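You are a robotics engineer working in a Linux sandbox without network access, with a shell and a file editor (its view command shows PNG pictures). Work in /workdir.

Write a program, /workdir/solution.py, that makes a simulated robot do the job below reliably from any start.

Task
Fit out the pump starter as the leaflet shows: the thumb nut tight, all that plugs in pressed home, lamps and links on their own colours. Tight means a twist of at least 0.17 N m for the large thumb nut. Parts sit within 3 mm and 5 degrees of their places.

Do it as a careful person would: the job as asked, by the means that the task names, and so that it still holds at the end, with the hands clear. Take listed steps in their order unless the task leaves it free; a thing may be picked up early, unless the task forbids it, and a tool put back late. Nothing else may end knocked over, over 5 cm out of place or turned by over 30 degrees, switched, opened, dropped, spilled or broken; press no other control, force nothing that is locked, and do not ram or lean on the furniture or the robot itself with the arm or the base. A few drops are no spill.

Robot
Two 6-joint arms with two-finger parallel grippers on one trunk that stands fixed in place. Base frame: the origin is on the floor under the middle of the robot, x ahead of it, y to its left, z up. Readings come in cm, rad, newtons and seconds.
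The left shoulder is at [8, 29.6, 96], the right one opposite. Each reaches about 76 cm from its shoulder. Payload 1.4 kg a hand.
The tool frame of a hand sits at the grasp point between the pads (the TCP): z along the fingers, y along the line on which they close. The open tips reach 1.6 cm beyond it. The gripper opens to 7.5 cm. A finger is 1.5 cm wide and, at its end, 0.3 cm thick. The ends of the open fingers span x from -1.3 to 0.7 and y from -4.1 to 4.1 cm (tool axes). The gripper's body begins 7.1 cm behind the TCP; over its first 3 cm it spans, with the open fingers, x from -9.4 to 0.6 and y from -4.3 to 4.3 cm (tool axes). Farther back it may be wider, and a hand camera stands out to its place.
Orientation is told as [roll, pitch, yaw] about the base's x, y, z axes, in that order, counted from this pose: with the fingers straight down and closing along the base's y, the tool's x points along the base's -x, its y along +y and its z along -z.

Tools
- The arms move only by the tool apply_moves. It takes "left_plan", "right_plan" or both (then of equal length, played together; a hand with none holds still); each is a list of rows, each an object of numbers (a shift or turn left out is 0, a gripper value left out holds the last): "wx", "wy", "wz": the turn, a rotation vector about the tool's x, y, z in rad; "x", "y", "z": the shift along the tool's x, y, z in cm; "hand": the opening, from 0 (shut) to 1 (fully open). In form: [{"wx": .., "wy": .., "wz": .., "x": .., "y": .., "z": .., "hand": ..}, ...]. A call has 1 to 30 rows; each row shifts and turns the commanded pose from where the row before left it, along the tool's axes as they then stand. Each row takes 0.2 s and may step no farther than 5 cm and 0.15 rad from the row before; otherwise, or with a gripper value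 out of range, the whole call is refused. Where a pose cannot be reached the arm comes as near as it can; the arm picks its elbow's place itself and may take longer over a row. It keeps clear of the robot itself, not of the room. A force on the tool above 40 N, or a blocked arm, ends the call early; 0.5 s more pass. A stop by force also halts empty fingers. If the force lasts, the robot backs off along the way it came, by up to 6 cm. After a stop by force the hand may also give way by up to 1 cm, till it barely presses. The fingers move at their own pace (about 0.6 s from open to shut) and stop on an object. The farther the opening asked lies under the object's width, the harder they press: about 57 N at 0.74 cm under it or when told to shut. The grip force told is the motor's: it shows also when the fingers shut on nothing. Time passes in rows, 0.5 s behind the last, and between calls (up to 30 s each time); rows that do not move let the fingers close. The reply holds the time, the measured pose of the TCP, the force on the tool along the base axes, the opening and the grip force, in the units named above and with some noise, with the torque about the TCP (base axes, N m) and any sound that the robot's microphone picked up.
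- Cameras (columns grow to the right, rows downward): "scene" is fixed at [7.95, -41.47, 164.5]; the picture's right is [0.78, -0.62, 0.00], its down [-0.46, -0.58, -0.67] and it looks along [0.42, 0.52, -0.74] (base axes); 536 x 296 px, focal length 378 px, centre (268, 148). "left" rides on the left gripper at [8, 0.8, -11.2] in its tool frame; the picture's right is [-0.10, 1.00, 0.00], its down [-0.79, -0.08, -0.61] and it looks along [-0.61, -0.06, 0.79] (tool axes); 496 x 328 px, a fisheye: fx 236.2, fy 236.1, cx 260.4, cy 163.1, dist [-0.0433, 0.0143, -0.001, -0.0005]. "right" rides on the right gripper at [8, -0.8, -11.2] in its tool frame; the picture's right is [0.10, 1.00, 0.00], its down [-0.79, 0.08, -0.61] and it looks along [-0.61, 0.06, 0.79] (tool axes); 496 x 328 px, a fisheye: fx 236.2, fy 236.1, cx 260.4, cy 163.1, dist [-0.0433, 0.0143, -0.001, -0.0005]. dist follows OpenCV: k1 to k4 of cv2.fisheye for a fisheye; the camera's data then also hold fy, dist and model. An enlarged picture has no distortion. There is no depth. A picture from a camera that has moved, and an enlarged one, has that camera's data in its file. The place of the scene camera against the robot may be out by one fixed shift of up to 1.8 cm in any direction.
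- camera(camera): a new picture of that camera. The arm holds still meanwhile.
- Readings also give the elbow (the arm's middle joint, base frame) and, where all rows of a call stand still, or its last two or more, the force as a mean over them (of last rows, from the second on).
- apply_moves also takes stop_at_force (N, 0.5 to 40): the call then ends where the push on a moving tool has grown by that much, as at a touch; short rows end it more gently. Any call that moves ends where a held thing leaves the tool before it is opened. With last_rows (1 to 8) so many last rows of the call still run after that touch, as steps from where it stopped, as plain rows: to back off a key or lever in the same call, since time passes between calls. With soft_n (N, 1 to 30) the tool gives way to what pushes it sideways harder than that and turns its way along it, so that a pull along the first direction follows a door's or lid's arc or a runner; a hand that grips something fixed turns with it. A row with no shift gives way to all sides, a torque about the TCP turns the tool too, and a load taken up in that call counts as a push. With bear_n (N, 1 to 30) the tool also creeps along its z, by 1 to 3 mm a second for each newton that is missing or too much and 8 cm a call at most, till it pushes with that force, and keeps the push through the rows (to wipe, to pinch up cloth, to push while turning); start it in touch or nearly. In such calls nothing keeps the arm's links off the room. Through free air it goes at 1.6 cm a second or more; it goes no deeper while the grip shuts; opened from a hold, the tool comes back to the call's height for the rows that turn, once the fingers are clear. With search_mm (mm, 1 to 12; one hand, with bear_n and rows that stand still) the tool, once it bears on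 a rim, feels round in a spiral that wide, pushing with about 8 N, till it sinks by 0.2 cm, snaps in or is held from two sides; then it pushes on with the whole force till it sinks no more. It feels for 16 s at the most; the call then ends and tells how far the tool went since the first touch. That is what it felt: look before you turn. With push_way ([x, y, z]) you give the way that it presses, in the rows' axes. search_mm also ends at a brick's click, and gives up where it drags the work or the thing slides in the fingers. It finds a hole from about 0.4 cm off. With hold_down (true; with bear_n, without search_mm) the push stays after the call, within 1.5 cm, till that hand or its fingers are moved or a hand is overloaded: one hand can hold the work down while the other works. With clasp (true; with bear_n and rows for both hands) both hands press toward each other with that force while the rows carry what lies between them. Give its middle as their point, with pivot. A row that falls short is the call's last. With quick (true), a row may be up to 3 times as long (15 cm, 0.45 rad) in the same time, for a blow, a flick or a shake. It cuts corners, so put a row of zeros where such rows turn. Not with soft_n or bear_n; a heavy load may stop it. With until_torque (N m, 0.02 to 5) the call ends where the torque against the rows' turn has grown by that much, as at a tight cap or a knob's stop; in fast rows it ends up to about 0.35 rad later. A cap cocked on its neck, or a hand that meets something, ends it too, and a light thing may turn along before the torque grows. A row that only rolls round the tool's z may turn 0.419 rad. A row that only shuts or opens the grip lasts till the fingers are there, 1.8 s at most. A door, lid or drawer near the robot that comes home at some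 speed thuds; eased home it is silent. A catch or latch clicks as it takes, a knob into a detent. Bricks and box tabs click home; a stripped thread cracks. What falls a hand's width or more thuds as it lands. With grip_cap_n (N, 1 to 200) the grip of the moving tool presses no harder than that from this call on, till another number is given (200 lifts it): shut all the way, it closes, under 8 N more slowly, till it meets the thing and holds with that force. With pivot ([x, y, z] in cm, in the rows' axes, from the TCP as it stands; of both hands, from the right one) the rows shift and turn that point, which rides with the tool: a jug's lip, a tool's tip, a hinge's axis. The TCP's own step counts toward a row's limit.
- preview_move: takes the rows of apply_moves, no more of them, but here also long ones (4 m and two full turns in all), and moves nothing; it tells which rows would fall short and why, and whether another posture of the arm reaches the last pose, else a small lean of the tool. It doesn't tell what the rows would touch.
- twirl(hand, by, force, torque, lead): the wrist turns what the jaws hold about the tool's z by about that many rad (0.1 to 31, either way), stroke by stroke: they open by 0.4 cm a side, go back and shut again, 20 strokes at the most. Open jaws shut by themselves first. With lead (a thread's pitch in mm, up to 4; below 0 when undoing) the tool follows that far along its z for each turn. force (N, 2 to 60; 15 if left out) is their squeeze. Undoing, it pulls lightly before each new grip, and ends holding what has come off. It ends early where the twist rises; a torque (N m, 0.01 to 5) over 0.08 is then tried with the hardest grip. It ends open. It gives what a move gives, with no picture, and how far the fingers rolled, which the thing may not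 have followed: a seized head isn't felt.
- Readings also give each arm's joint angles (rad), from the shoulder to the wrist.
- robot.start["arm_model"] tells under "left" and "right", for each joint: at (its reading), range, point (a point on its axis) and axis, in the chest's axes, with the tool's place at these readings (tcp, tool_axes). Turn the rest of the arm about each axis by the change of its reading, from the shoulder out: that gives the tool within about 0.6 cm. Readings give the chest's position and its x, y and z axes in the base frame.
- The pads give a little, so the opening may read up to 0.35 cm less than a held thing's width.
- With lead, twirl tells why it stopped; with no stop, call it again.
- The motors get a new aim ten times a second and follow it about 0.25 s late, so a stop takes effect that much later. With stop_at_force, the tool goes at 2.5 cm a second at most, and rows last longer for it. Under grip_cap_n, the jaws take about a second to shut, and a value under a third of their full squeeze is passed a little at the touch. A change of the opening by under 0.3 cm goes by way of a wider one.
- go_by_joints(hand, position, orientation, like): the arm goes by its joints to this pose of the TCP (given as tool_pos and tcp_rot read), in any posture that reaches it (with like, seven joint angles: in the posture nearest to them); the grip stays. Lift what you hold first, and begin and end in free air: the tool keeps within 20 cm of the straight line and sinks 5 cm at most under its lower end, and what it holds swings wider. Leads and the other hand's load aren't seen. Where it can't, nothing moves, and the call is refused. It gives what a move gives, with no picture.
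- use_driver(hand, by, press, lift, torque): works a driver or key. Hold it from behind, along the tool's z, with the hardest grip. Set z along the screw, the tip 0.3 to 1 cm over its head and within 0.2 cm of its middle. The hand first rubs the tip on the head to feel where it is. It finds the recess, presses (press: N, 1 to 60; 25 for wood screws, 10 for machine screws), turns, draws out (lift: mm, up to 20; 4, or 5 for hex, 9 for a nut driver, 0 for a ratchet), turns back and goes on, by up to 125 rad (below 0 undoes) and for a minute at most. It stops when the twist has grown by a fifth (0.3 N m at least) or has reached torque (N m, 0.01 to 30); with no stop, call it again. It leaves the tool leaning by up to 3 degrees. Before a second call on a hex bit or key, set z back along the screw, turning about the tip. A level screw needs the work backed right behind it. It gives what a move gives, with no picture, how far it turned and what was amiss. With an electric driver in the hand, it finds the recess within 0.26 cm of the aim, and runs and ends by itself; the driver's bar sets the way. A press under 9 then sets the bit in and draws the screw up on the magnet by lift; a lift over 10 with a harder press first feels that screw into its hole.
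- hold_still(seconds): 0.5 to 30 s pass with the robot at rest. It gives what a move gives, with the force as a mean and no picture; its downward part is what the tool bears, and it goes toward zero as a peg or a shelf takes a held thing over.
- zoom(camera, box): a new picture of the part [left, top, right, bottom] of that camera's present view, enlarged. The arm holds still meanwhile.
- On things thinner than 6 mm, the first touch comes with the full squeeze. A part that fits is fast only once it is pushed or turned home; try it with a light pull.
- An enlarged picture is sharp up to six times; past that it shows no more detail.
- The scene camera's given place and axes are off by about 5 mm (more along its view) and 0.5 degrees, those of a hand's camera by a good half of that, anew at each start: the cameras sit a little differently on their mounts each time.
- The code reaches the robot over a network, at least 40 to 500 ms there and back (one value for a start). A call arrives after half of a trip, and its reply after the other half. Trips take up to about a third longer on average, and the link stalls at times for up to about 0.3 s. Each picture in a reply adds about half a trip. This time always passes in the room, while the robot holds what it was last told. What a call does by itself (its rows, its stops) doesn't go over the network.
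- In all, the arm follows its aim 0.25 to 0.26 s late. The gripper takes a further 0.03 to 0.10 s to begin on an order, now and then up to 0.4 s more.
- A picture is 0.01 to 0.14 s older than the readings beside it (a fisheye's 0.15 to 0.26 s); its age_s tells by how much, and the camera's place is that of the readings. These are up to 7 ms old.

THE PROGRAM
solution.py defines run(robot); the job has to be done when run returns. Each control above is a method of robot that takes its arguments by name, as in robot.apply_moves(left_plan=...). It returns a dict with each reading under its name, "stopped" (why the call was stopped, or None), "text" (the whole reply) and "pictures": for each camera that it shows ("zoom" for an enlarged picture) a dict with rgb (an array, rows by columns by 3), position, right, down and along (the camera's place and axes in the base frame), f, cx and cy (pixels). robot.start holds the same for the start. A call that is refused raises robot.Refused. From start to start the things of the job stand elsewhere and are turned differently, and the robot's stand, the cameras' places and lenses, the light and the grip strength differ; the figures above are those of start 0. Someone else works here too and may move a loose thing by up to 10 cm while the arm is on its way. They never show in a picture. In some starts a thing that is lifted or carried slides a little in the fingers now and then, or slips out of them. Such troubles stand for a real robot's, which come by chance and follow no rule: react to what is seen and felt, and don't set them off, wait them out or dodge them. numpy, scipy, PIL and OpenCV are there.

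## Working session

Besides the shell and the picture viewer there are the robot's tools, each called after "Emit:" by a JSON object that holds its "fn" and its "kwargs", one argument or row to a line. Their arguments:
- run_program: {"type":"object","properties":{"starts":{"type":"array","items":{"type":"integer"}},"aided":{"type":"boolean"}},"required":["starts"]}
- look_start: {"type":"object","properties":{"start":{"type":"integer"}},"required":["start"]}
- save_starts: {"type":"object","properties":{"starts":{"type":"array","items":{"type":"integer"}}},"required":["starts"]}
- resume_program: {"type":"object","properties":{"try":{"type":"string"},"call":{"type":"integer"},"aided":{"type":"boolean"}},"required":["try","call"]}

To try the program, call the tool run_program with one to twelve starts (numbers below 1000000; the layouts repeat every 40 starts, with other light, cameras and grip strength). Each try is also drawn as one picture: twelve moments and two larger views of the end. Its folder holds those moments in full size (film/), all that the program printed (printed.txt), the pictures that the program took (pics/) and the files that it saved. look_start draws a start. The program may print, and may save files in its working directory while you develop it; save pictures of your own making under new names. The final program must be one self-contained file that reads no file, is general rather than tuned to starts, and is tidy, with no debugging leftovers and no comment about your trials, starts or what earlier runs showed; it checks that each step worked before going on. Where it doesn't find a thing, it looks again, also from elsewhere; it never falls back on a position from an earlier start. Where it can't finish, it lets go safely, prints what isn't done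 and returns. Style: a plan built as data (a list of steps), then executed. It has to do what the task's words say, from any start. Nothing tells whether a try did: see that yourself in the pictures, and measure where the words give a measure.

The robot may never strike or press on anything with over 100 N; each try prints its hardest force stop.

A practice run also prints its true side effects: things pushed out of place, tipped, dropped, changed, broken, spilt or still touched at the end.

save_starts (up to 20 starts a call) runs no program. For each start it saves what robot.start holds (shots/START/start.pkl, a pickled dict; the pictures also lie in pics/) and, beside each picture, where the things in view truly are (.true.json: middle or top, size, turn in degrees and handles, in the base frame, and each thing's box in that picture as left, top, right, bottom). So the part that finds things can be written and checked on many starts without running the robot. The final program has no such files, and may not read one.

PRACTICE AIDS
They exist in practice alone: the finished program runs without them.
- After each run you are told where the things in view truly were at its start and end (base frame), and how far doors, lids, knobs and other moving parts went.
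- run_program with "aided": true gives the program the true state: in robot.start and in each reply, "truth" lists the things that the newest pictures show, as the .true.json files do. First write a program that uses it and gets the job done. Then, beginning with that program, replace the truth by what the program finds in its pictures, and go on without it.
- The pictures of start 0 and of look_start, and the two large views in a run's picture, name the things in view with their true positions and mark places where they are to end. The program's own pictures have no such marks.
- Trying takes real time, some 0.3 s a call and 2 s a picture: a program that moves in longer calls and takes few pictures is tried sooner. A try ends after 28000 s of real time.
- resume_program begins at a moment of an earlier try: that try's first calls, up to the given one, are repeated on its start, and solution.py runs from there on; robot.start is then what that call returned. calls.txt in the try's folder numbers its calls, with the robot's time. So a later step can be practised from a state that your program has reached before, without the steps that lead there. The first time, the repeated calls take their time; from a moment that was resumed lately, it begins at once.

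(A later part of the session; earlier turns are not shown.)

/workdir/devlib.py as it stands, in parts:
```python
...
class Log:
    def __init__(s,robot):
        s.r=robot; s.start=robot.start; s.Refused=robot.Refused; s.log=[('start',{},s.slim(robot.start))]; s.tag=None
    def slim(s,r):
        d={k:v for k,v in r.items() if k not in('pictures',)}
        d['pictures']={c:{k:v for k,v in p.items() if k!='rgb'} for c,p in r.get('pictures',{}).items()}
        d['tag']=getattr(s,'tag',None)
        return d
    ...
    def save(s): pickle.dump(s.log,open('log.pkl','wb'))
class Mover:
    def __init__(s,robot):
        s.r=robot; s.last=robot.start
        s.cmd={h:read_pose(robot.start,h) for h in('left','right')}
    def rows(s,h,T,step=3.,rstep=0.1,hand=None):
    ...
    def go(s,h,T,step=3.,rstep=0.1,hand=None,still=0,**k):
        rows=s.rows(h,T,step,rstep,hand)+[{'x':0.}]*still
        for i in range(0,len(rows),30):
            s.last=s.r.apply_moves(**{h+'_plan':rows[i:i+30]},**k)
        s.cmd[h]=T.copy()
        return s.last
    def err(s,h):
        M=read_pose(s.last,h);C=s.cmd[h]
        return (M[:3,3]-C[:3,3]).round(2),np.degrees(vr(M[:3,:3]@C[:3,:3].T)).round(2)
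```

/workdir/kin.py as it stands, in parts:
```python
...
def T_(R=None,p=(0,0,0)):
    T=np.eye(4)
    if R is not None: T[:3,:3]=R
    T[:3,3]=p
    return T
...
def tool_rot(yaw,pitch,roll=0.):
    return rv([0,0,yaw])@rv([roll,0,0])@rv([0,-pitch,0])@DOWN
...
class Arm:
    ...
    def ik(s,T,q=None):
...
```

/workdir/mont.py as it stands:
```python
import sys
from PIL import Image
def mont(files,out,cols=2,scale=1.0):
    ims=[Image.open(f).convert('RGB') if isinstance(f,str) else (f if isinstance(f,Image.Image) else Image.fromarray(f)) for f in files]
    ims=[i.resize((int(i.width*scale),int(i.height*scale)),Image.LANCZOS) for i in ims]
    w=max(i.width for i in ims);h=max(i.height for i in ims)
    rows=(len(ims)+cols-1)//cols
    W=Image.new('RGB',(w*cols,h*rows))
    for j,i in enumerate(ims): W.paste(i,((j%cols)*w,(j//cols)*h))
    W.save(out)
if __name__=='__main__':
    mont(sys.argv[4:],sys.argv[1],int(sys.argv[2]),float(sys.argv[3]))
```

Emit:
{"fn": "run_program", "kwargs": {
  "starts": [0]
}}

```text
start 0: the program crashed; ended at 33 s after 39 calls; force stops 0; side effects: none; picture: runs/004_start0/film.png
truly, at the start (base frame, cm): start capacitor middle [71.5, 37.8, 77.6], turned -73.0 degrees; run capacitor middle [67.0, 30.7, 77.6], turned -89.0 degrees; capacitor strap middle [65.2, -18.4, 76.0], turned -92.0 degrees; fuse carrier middle [55.1, 30.7, 76.5], turned -71.0 degrees; plug-in relay middle [47.7, 28.2, 76.7], turned -71.0 degrees; fuse carrier middle [56.9, 25.3, 76.5], turned -71.0 degrees; plug-in relay middle [49.5, 22.9, 76.7], turned -71.0 degrees; red pilot lamp middle [47.6, -13.3, 76.3], turned -119.0 degrees; red link plug middle [40.2, -14.4, 76.2], turned -119.0 degrees; yellow pilot lamp middle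 [45.5, -17.1, 76.3], turned -119.0 degrees; yellow link plug middle [44.6, -6.3, 76.2], turned -119.0 degrees; green pilot lamp middle [49.7, -9.4, 76.3], turned -119.0 degrees; blue link plug middle [42.4, -10.4, 76.2], turned -119.0 degrees; large thumb nut middle [63.4, -10.1, 74.7], turned -114.0 degrees; brown mailer left front ear middle [41.8, -39.5, 74.1], turned to -0.0 degrees (shut 90.0, open 0.0); brown mailer front wall middle [41.7, -51.0, 74.1], turned to 0.0 degrees (shut 90.0, open 0.0)
truly, at the end (base frame, cm): start capacitor middle [71.5, 37.8, 77.6], turned -73.0 degrees; run capacitor middle [67.0, 30.7, 77.6], turned -89.0 degrees; capacitor strap middle [65.2, -18.4, 76.0], turned -92.0 degrees; fuse carrier middle [55.1, 30.7, 76.5], turned -71.0 degrees; plug-in relay middle [47.7, 28.2, 76.7], turned -71.0 degrees; fuse carrier middle [56.9, 25.3, 76.5], turned -71.0 degrees; plug-in relay middle [49.5, 22.9, 76.7], turned -71.0 degrees; red pilot lamp middle [47.6, -13.3, 76.3], turned -119.0 degrees; red link plug middle [40.2, -14.4, 76.2], turned -119.0 degrees; yellow pilot lamp middle [45.5, -17.1, 76.3], turned -119.0 degrees; yellow link plug middle [44.6, -6.3, 76.2], turned -119.0 degrees; green pilot lamp middle [49.7, -9.4, 76.3], turned -119.0 degrees; blue link plug middle [42.4, -10.4, 76.2], turned -119.0 degrees; large thumb nut middle [63.4, -10.1, 74.7], turned -114.0 degrees; lamp block middle [45.0, -11.8, 74.7], turned -119.0 degrees; brown mailer left inner wall middle [50.5, -31.6, 74.1], turned to 0.0 degrees (shut 90.0, open 0.0)
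truly, parts that move: brown mailer left front ear turns from 90 (shut) to 0 (open) degrees: -0 at the start, -0 to -0 on the way, -0 at the end; brown mailer front wall turns from 90 (shut) to 0 (open) degrees: 0 at the start, 0 to 0 on the way, 0 at the end; brown mailer left inner wall turns from 90 (shut) to 0 (open) degrees: 0 at the start, 0 to 0 on the way, 0 at the end
_width: 7.49
left_grip_force: 0.1
left_joint angles: [0.463, 1.023, 0.0, 0.302, 1.487, 1.717, 0.436]
left_elbow: [28.12, 18.99, 109.86]
right_tool_pos: [29.12, -41.45, 99.24]
right_tcp_rot: [-0.007, 0.007, -0.002]
right_force: [-0.1, 0.3, -0.1]
right_torque: [-0.05, 0.0, -0.01]
right_width: 7.51
right_grip_force: 0.0
right_joint angles: [-0.389, 0.103, 0.0, 1.67, 1.374, 1.58, -0.387]
right_elbow: [10.26, -31.86, 122.32]
left joints allow a turn about the tool's z of: [0.0, -1.571]
chest position: [-0.02, 0.01, 95.99]
chest axes: [[1.0, 0.0, 0.0], [0.0, 1.0, 0.0], [0.0, 0.0, 1.0]] dict_keys(['stopped', 'text', 'clock', 'left_tool_pos', 'left_tcp_rot', 'left_force', 'left_torque', 'left_width', 'left_grip_force', 'left_joint angles', 'left_elbow', 'right_tool_pos', 'right_tcp_rot', 'right_force', 'right_torque', 'right_width', 'right_grip_force', 'right_joint angles', 'right_elbow', "left joints allow a turn about the tool's z of", 'chest position', 'chest axes', 'pictures']) dict_keys([])
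(array([-0.2 , -0.19,  0.43]), array([-0.64, -0.57, -0.18]))
again (array([-0.21, -0.18,  0.4 ]), array([-0.64, -0.57, -0.18]))
again (array([-0.21, -0.18,  0.4 ]), array([-0.64, -0.57, -0.24]))
again (array([-0.21, -0.19,  0.39]), array([-0.64, -0.57, -0.24]))
(58, 8, 90) 0 20 (array([-6.21, -0.19,  7.39]), array([-0.64, -0.57, -0.24])) None [-0.1, 0.8, 0.7]
(62, 14, 88) 0 40 (array([-6.2 , -0.29,  6.32]), array([-0.22,  0.7 , -0.3 ])) None [2.7, -2.4, 1.0]
(62, 2, 88) 0 45 (array([-6.22, -0.03,  6.96]), array([-0.4 , -0.38, -0.64])) None [-7.1, 3.5, -1.1]
(58, 12, 88) -35 35 (array([-5.88, -0.19,  6.6 ]), array([ 0.01, -0.15,  0.17])) None [5.9, -1.8, 0.9]
(58, 6, 90) 25 40 (array([-6.12,  0.05,  7.17]), array([-0.64, -0.29, -0.26])) None [-5.1, 4.1, -2.2]
(56, 10, 84) 0 40 (array([-5.96, -0.13,  6.39]), array([0.13, 0.41, 0.11])) None [4.6, -3.7, 1.5]
(array([-0.15, -0.25,  0.08]), array([-0.29, -0.22, -0.4 ])) None
Traceback (most recent call last):
  File "solution.py", line 108, in run
    finally: robot.save()
             ~~~~~~~~~~^^
  File "solution.py", line 59, in save
    def save(s): pickle.dump(s.log,open('log.pkl','wb'))
                 ~~~~~~~~~~~^^^^^^^^^^^^^^^^^^^^^^^^^^^^
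AttributeError: Can't get local object 'Log.__getattr__.<locals>.f'
```

```bash
cd /workdir; R=$(ls -d runs/*|tail -1); ls $R $R/pics | grep -v json | tr '\n' ' '; cat $R/printed.txt
```

```text
runs/004_start0: calls.txt film film.png log.pkl pics printed.txt solution.py  runs/004_start0/pics: 000_left.png 000_right.png 000_scene.png 006_left.png 007_zoom.png 009_left.png 010_zoom.png 012_left.png 013_zoom.png 016_left.png 017_zoom.png 019_left.png 020_zoom.png 023_left.png 024_zoom.png 026_left.png 027_zoom.png 028_scene.png 029_zoom.png 030_right.png 034_right.png 035_zoom.png 037_right.png 038_zoom.png 039_left.png 040_zoom.png 043_left.png 044_zoom.png clock: 2.6
left_tool_pos: [51.8, 7.81, 97.43]
left_tcp_rot: [-0.012, -0.359, 0.001]
left_force: [0.8, 0.7, -0.2]
left_torque: [-0.01, 0.04, -0.07]
left_width: 7.49
left_grip_force: 0.1
left_joint angles: [0.463, 1.023, 0.0, 0.302, 1.487, 1.717, 0.436]
left_elbow: [28.12, 18.99, 109.86]
right_tool_pos: [29.12, -41.45, 99.24]
right_tcp_rot: [-0.007, 0.007, -0.002]
right_force: [-0.1, 0.3, -0.1]
right_torque: [-0.05, 0.0, -0.01]
right_width: 7.51
right_grip_force: 0.0
right_joint angles: [-0.389, 0.103, 0.0, 1.67, 1.374, 1.58, -0.387]
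right_elbow: [10.26, -31.86, 122.32]
left joints allow a turn about the tool's z of: [0.0, -1.571]
chest position: [-0.02, 0.01, 95.99]
chest axes: [[1.0, 0.0, 0.0], [0.0, 1.0, 0.0], [0.0, 0.0, 1.0]] dict_keys(['stopped', 'text', 'clock', 'left_tool_pos', 'left_tcp_rot', 'left_force', 'left_torque', 'left_width', 'left_grip_force', 'left_joint angles', 'left_elbow', 'right_tool_pos', 'right_tcp_rot', 'right_force', 'right_torque', 'right_width', 'right_grip_force', 'right_joint angles', 'right_elbow', "left joints allow a turn about the tool's z of", 'chest position', 'chest axes', 'pictures']) dict_keys([])
(array([-0.2 , -0.19,  0.43]), array([-0.64, -0.57, -0.18]))
again (array([-0.21, -0.18,  0.4 ]), array([-0.64, -0.57, -0.18]))
again (array([-0.21, -0.18,  0.4 ]), array([-0.64, -0.57, -0.24]))
again (array([-0.21, -0.19,  0.39]), array([-0.64, -0.57, -0.24]))
(58, 8, 90) 0 20 (array([-6.21, -0.19,  7.39]), array([-0.64, -0.57, -0.24])) None [-0.1, 0.8, 0.7]
(62, 14, 88) 0 40 (array([-6.2 , -0.29,  6.32]), array([-0.22,  0.7 , -0.3 ])) None [2.7, -2.4, 1.0]
(62, 2, 88) 0 45 (array([-6.22, -0.03,  6.96]), array([-0.4 , -0.38, -0.64])) None [-7.1, 3.5, -1.1]
(58, 12, 88) -35 35 (array([-5.88, -0.19,  6.6 ]), array([ 0.01, -0.15,  0.17])) None [5.9, -1.8, 0.9]
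(58, 6, 90) 25 40 (array([-6.12,  0.05,  7.17]), array([-0.64, -0.29, -0.26])) None [-5.1, 4.1, -2.2]
(56, 10, 84) 0 40 (array([-5.96, -0.13,  6.39]), array([0.13, 0.41, 0.11])) None [4.6, -3.7, 1.5]
(array([-0.15, -0.25,  0.08]), array([-0.29, -0.22, -0.4 ])) None
Traceback (most recent call last):
  File "solution.py", line 108, in run
    finally: robot.save()
             ~~~~~~~~~~^^
  File "solution.py", line 59, in save
    def save(s): pickle.dump(s.log,open('log.pkl','wb'))
                 ~~~~~~~~~~~^^^^^^^^^^^^^^^^^^^^^^^^^^^^
AttributeError: Can't get local object 'Log.__getattr__.<locals>.f'
```

```bash
cd /workdir; P=runs/004_start0/pics; python3 mont.py v/a.png 4 0.8 $P/0{06_left,07_zoom,12_left,13_zoom,19_left,20_zoom,26_left,27_zoom,29_zoom,34_right,35_zoom,38_zoom,39_left,40_zoom,43_left,44_zoom}.png
```

```text
(no output)
```

View /workdir/v/a.png

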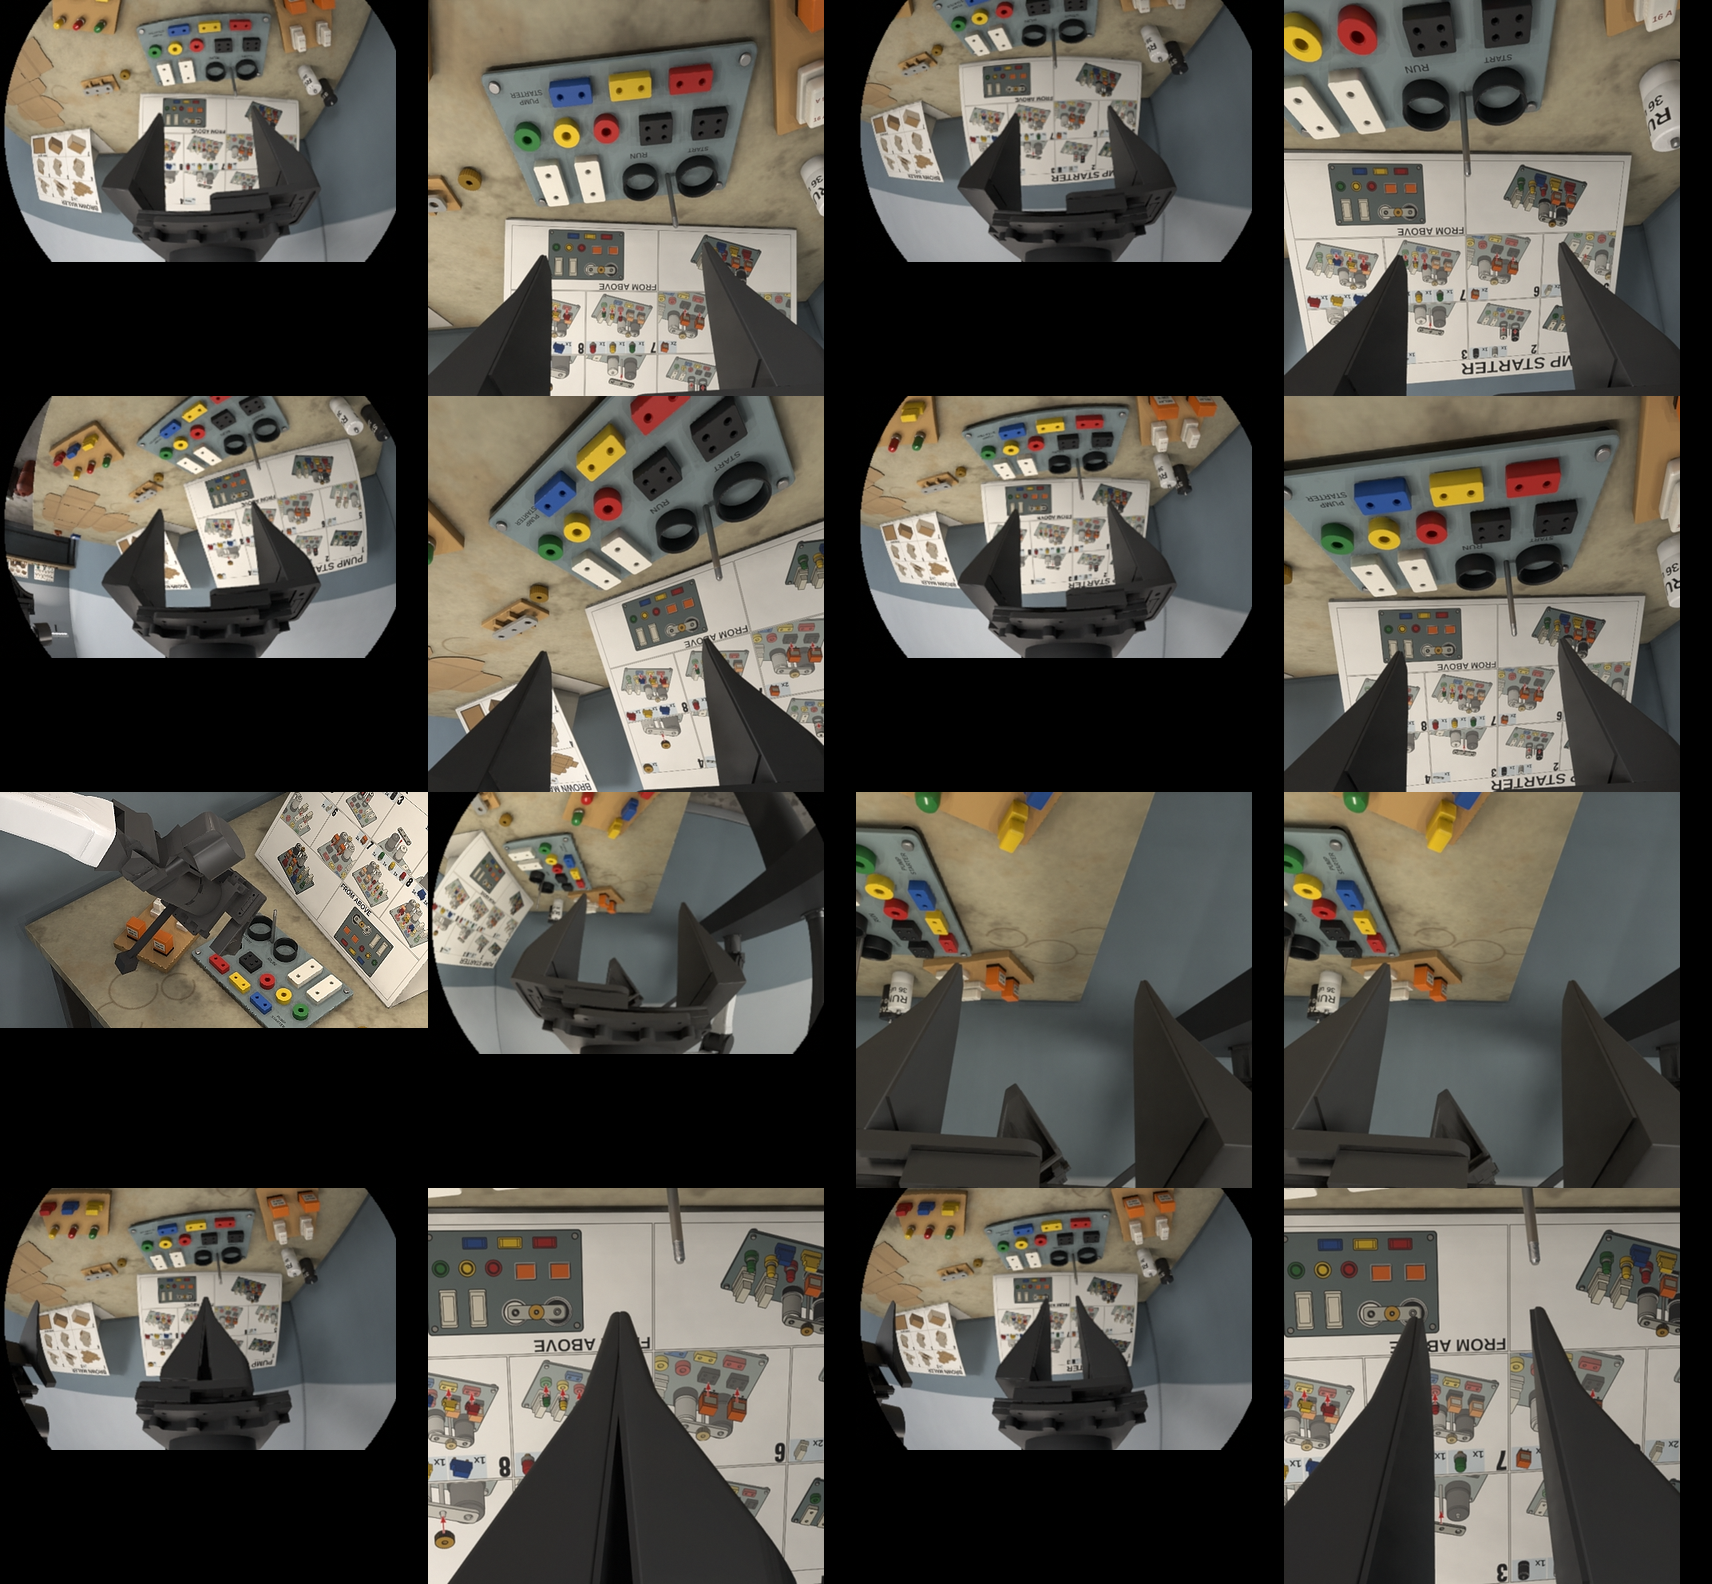

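```bash
cd /workdir; python3 - <<'E'
s=open('devlib.py').read()
s=s.replace("s.r=robot; s.start=robot.start; s.Refused=robot.Refused; s.log=[('start',{},s.slim(robot.start))]; s.tag=None","s.tag=None; s.r=robot; s.start=robot.start; s.Refused=robot.Refused; s.log=[('start',{},s.slim(robot.start))]")
s=s.replace("        s.r=robot; s.last=robot.start\n","        s.r=robot; s.last=robot.start; s.arm={h:Arm(robot.start,h) for h in('left','right')}\n")
s=s.replace("        rows=s.rows(h,T,step,rstep,hand)+","        q=s.arm[h].ik(T)\n        if q is None or q[2]<0.33: print('UNREACHABLE',h,T[:3,3]); return None\n        rows=s.rows(h,T,step,rstep,hand)+")
s+='''
def fish(c,P):
    d=np.asarray(P,float)-c['position'];x,y,z=d@c['right'],d@c['down'],d@c['along']
    if 'dist' not in c: return np.array([c['cx']+c['f']*x/z,c['cy']+c['f']*y/z])
    r=np.hypot(x,y);t=np.arctan2(r,z);k=c['dist']
    td=t*(1+k[0]*t**2+k[1]*t**4+k[2]*t**6+k[3]*t**8)
    return np.array([c['cx']+c['f']*td*x/r,c['cy']+c['fy']*td*y/r])
def view_pose(P,az,el,dist,off=15):
    az,el,off=np.radians([az,el,off])
    R=tool_rot(az,np.pi/2-el+off-np.radians(37.6))
    cam=np.array(P)-dist*np.array([np.cos(az)*np.cos(el),np.sin(az)*np.cos(el),-np.sin(el)])
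    return T_(R,cam-R@[8,0,-11.2])
def zoom_at(robot,h,c,P,half):
    u,v=fish(c,P);H,W=c['rgb'].shape[:2]
    u=np.clip(u,half,W-half);v=np.clip(v,half,H-half)
    return robot.zoom(camera=h,box=[int(u-half),int(v-half),int(u+half),int(v+half)])
'''
open('devlib.py','w').write(s)
E
cat > e2.py <<'E'
def run(robot):
    robot=Log(robot); m=Mover(robot); d=np.radians
    def view(h,P,az,el,dist,pts,off=15):
        T=view_pose(P,az,el,dist,off)
        if T[2,3]<83: print('low',T[:3,3]); return
        r=m.go(h,T,still=2)
        if r is None: return
        c=robot.camera(camera=h)['pictures'][h]
        print(len(robot.log)-1,h,az,el,dist,T[:3,3].round(1),m.err(h),r['stopped'])
        for p,half in pts: zoom_at(robot,h,c,p,half)
    try:
        B=(61,8.7,75);
        quads=[(B,120),((58,14,75),55),((58,3,75),55),((65,14,76),55),((65,2,75),55)]
        m.go('left',T_(tool_rot(0,d(10)),(45,12,95)))
        view('left',B,0,55,28,quads)
        view('left',B,-45,45,28,quads)
        view('left',B,25,40,27,quads[:1])
        view('left',(59,9,75),0,25,26,quads,off=20)
        F=(52.3,26.8,76)
        fq=[(F,90),((56.9,25.3,76.5),42),((49.5,22.9,76.7),42)]
        view('left',F,19,60,24,fq)
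        view('left',F,-40,35,24,fq)
        view('left',F,19,25,24,fq,off=20)
        m.go('left',T_(tool_rot(0,d(30)),(52,30,92)))
        view('left',(69,34,79),20,25,28,[((69,34,78),60)])
        view('left',(69,34,79),-25,30,28,[((69,34,78),60)])
        m.go('left',T_(tool_rot(0,d(10)),(42,25,95)))
        L=(45,-11.8,76)
        lq=[(L,90),((47.6,-13.3,76.3),42),((42.4,-10.4,76.2),42)]
        m.go('right',T_(tool_rot(0,d(10)),(40,-15,95)))
        view('right',L,-29,60,24,lq)
        view('right',L,45,40,24,lq)
        view('right',L,-29,25,24,lq,off=20)
        S=(65.2,-18.4,76)
        view('right',S,0,45,25,[(S,55),((63.4,-10.1,74.7),42)])
        view('right',S,40,30,25,[(S,55),((63.4,-10.1,74.7),42)],off=20)
        view('right',S,0,18,25,[(S,55),((63.4,-10.1,74.7),42)],off=25)
        view('right',B,40,45,32,quads[:1])
        # gripper from the side
        m.go('left',T_(tool_rot(0,d(40)),(45,12,90)),hand=0.4)
        for az,el,dist in [(90,15,34),(60,10,34),(90,45,34)]:
            view('right',(40,12,94),az,el,dist,[((40,12,96),100),((45,12,90),42)],off=15)
    finally: robot.save()
E
cat kin.py devlib.py e2.py > solution.py
```

```text
(no output)
```

Emit:
{"fn": "run_program", "kwargs": {
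  "starts": [0]
}}

```text
start 0: the program ran to its end; ended at 77 s after 78 calls; force stops 0; side effects: none; picture: runs/005_start0/film.png
truly, at the start (base frame, cm): start capacitor middle [71.5, 37.8, 77.6], turned -73.0 degrees; run capacitor middle [67.0, 30.7, 77.6], turned -89.0 degrees; capacitor strap middle [65.2, -18.4, 76.0], turned -92.0 degrees; fuse carrier middle [55.1, 30.7, 76.5], turned -71.0 degrees; plug-in relay middle [47.7, 28.2, 76.7], turned -71.0 degrees; fuse carrier middle [56.9, 25.3, 76.5], turned -71.0 degrees; plug-in relay middle [49.5, 22.9, 76.7], turned -71.0 degrees; red pilot lamp middle [47.6, -13.3, 76.3], turned -119.0 degrees; red link plug middle [40.2, -14.4, 76.2], turned -119.0 degrees; yellow pilot lamp middle [45.5, -17.1, 76.3], turned -119.0 degrees; yellow link plug middle [44.6, -6.3, 76.2], turned -119.0 degrees; green pilot lamp middle [49.7, -9.4, 76.3], turned -119.0 degrees; blue link plug middle [42.4, -10.4, 76.2], turned -119.0 degrees; large thumb nut middle [63.4, -10.1, 74.7], turned -114.0 degrees; brown mailer left front ear middle [41.8, -39.5, 74.1], turned to -0.0 degrees (shut 90.0, open 0.0); brown mailer front wall middle [41.7, -51.0, 74.1], turned to 0.0 degrees (shut 90.0, open 0.0)
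truly, at the end (base frame, cm): start capacitor middle [71.5, 37.8, 77.6], turned -73.0 degrees; run capacitor middle [67.0, 30.7, 77.6], turned -89.0 degrees; capacitor strap middle [65.2, -18.4, 76.0], turned -92.0 degrees; fuse carrier middle [55.1, 30.7, 76.5], turned -71.0 degrees; plug-in relay middle [47.7, 28.2, 76.7], turned -71.0 degrees; fuse carrier middle [56.9, 25.3, 76.5], turned -71.0 degrees; plug-in relay middle [49.5, 22.9, 76.7], turned -71.0 degrees; red pilot lamp middle [47.6, -13.3, 76.3], turned -119.0 degrees; red link plug middle [40.2, -14.4, 76.2], turned -119.0 degrees; yellow pilot lamp middle [45.5, -17.1, 76.3], turned -119.0 degrees; yellow link plug middle [44.6, -6.3, 76.2], turned -119.0 degrees; green pilot lamp middle [49.7, -9.4, 76.3], turned -119.0 degrees; blue link plug middle [42.4, -10.4, 76.2], turned -119.0 degrees; large thumb nut middle [63.4, -10.1, 74.7], turned -114.0 degrees; fuse block middle [52.5, 26.8, 74.7], turned -71.0 degrees; lamp block middle [45.0, -11.8, 74.7], turned -119.0 degrees
truly, parts that move: brown mailer left front ear turns from 90 (shut) to 0 (open) degrees: -0 at the start, -0 to -0 on the way, -0 at the end; brown mailer front wall turns from 90 (shut) to 0 (open) degrees: 0 at the start, 0 to 0 on the way, 0 at the end; brown mailer left inner wall turns from 90 (shut) to 0 (open) degrees: 0 at the start, 0 to 0 on the way, 0 at the end
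UNREACHABLE left [55.15827367  8.7        88.71541034]
3 left -45 45 28 [55.2 14.5 87.5] (array([-0.2 ,  0.02,  0.36]), array([-0.12, -0.12,  0.14])) None
10 left 25 40 27 [53.4  5.1 86.1] (array([0.01, 0.06, 0.55]), array([-0.42, -0.31, -0.05])) None
13 left 0 25 26 [49.1  9.  84.3] (array([ 0.02,  0.21, -0.49]), array([0.27, 0.53, 0.92])) None
20 left 19 60 24 [49.8 25.9 86.7] (array([-0.05,  0.07,  0.21]), array([ 0.35, -0.66,  0.21])) None
25 left -40 35 24 [47.  31.2 84.6] (array([-0.04,  0.02, -0.41]), array([0.12, 0.68, 0.08])) None
30 left 19 25 24 [44.6 24.2 84.5] (array([-0.04,  0.01, -0.01]), array([-0.12, -0.02, -0.33])) None
36 left 20 25 28 [57.8 29.9 88. ] (array([-0.03,  0.04,  0.51]), array([-0.1 , -0.34, -0.08])) None
39 left -25 30 28 [58.9 38.7 89. ] (array([-0.64, -1.54, -0.03]), array([-2.4 ,  1.71,  0.94])) None
44 right -29 60 24 [ 42.7 -10.5  86.7] (array([-0.23, -0.12,  0.35]), array([0.21, 0.03, 0.14])) None
49 right 45 40 24 [ 40.7 -16.1  85.2] (array([-0.11,  0.06, -0.23]), array([-0.23,  0.52,  0.08])) None
54 right -29 25 24 [37.9 -7.9 84.5] (array([-0.02, -0.1 ,  0.18]), array([0.47, 0.28, 0.19])) None
59 right 0 45 25 [ 59.2 -18.4  86.4] (array([0.27, 0.19, 0.26]), array([ 0.16, -0.63,  0.01])) None
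63 right 40 30 25 [ 58.9 -23.7  85.6] (array([-0.19,  0.2 , -0.74]), array([ 0.04,  1.15, -0.12])) None
67 right 0 18 25 [ 55.1 -18.4  84.9] (array([-0.05, -0.1 , -0.43]), array([-0.06,  0.67,  0.3 ])) None
UNREACHABLE right [52.60180841  1.65308054 90.32106443]
72 right 90 15 34 [ 40.   -7.1 102.3] (array([ 0.27, -0.25, -0.15]), array([-0.03, -0.17, -0.5 ])) None
76 right 60 10 34 [ 30.1  -5.1 100.6] (array([ 0.25, -0.04, -0.13]), array([-0.16,  0.27,  0.34])) None
UNREACHABLE right [ 40.          -0.37727408 110.73527799]
```

```bash
cd /workdir; R=$(ls -d runs/*|tail -1); ls $R/pics | grep -v json | tr '\n' ' '
```

```text
000_left.png 000_right.png 000_scene.png 003_left.png 005_zoom.png 006_zoom.png 007_zoom.png 008_zoom.png 009_zoom.png 012_left.png 013_zoom.png 015_left.png 016_zoom.png 017_zoom.png 018_zoom.png 019_zoom.png 020_zoom.png 023_left.png 024_zoom.png 025_zoom.png 026_zoom.png 028_left.png 029_zoom.png 031_zoom.png 032_zoom.png 034_left.png 035_zoom.png 036_zoom.png 037_zoom.png 041_left.png 042_zoom.png 045_left.png 046_zoom.png 051_right.png 052_zoom.png 053_zoom.png 054_zoom.png 057_right.png 058_zoom.png 059_zoom.png 060_zoom.png 063_right.png 064_zoom.png 065_zoom.png 066_zoom.png 068_right.png 069_zoom.png 070_zoom.png 073_right.png 074_zoom.png 075_zoom.png 077_right.png 078_zoom.png 079_zoom.png 083_right.png 084_zoom.png 085_zoom.png 088_right.png 089_zoom.png 090_zoom.png 
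```

```bash
cd /workdir; P=runs/005_start0/pics; python3 mont.py v/a.png 3 1 $P/0{06,07,08,09,17,18,19,20,16}_zoom.png;  python3 mont.py v/b.png 3 1 $P/0{24,25,26,29,31,32,35,36,37}_zoom.png
```

```text
(no output)
```

View /workdir/v/a.png

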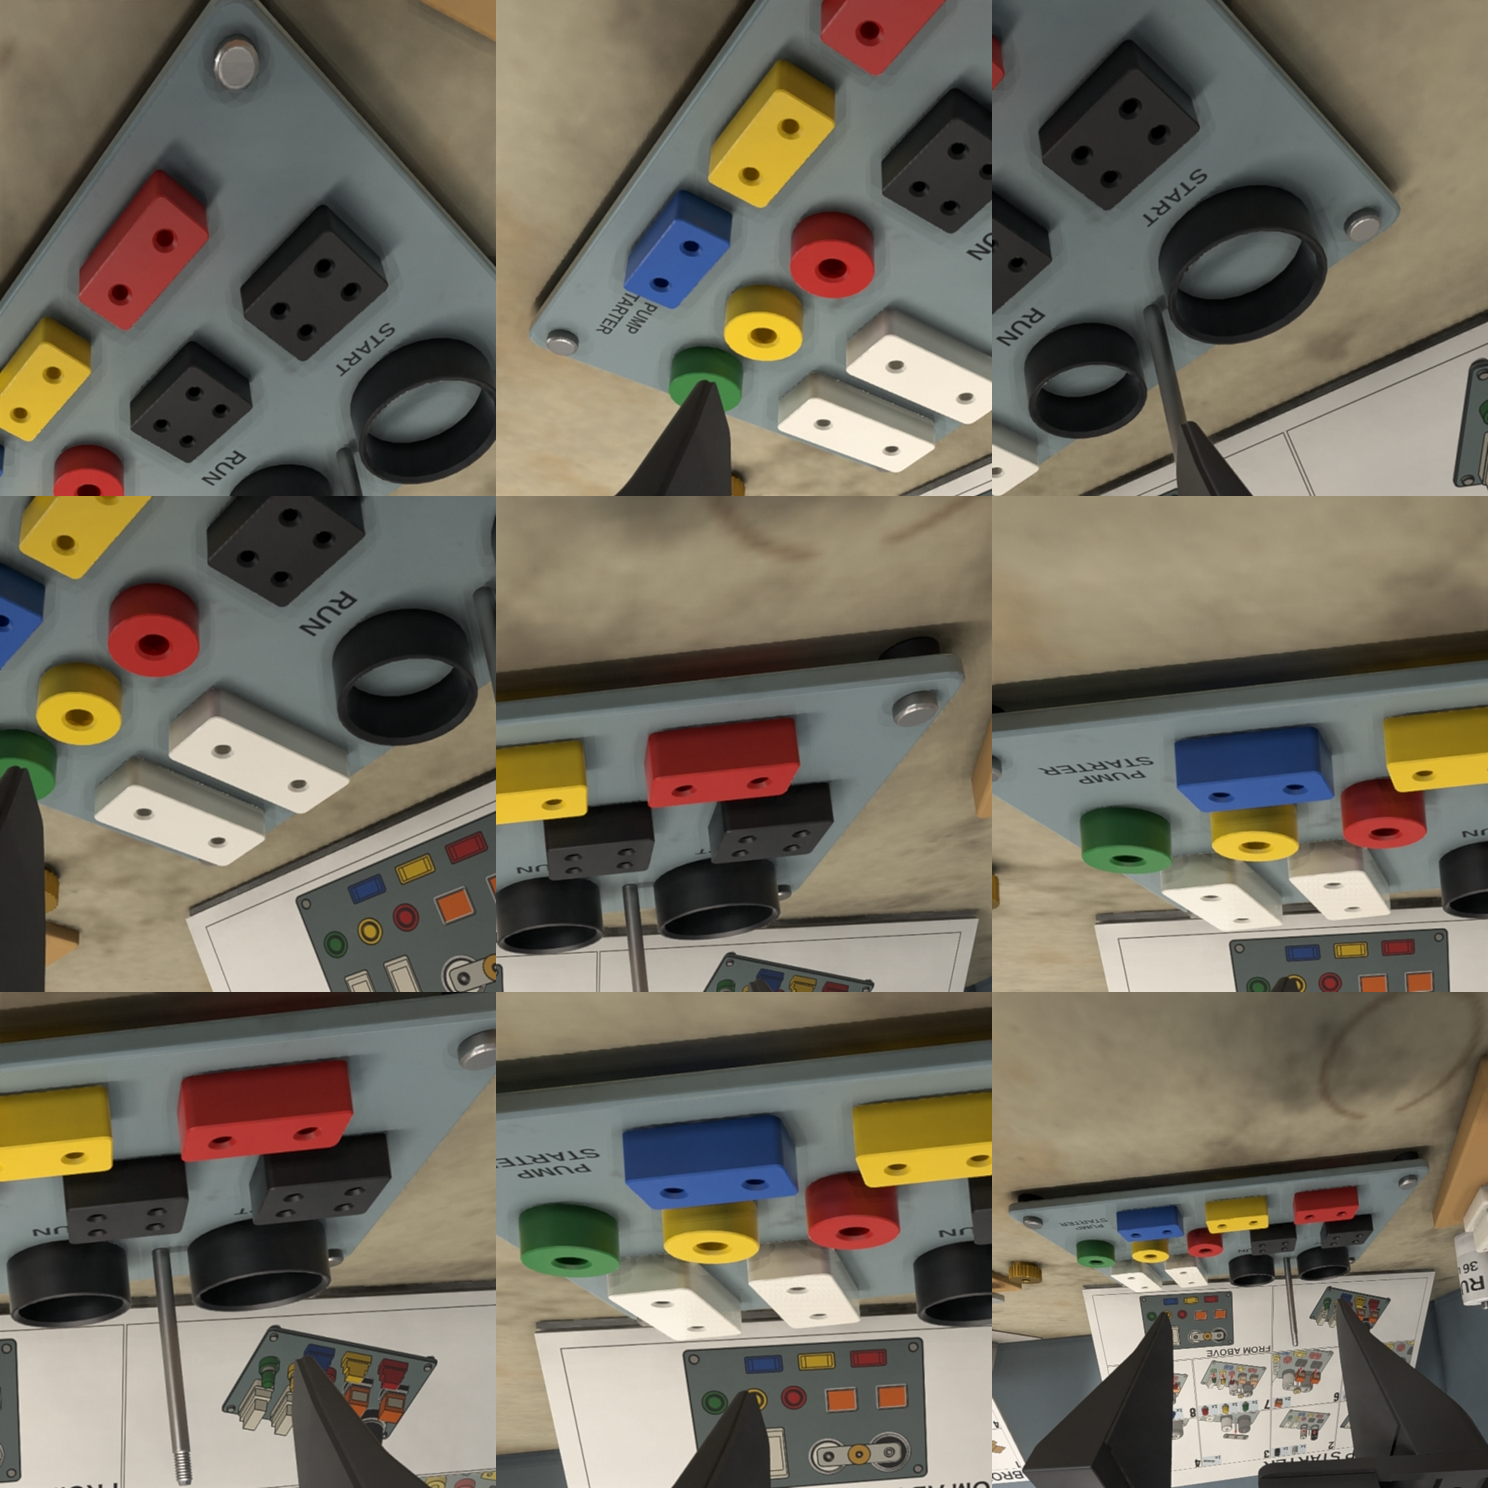

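View /workdir/v/b.png

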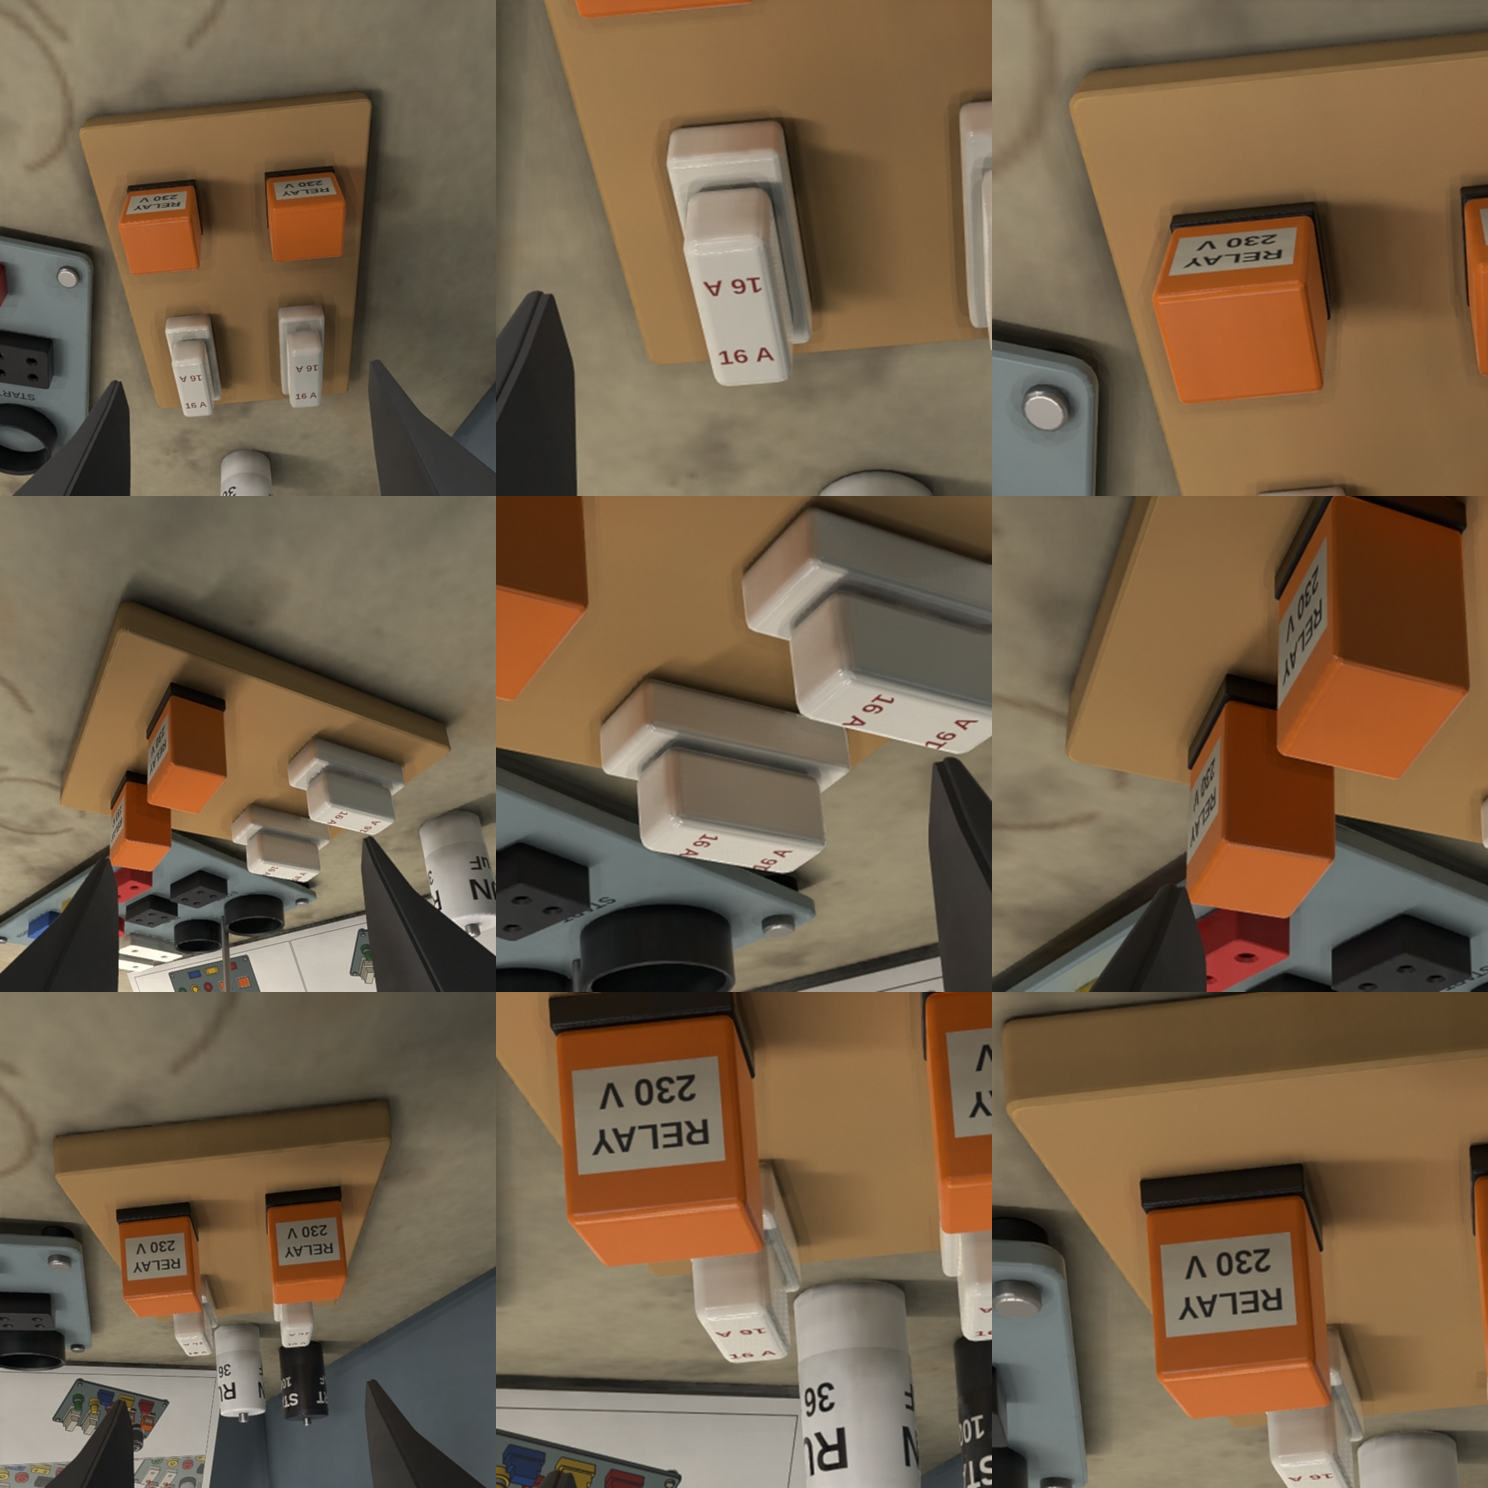

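```bash
cd /workdir; P=runs/005_start0/pics; python3 mont.py v/a.png 4 0.85 $P/0{42,46,52,53,54,59,60,66,69,70,74,75,78,79,84,85}_zoom.png;  python3 mont.py v/b.png 3 1 $P/0{84,89,90}_zoom.png
```

```text
(no output)
```

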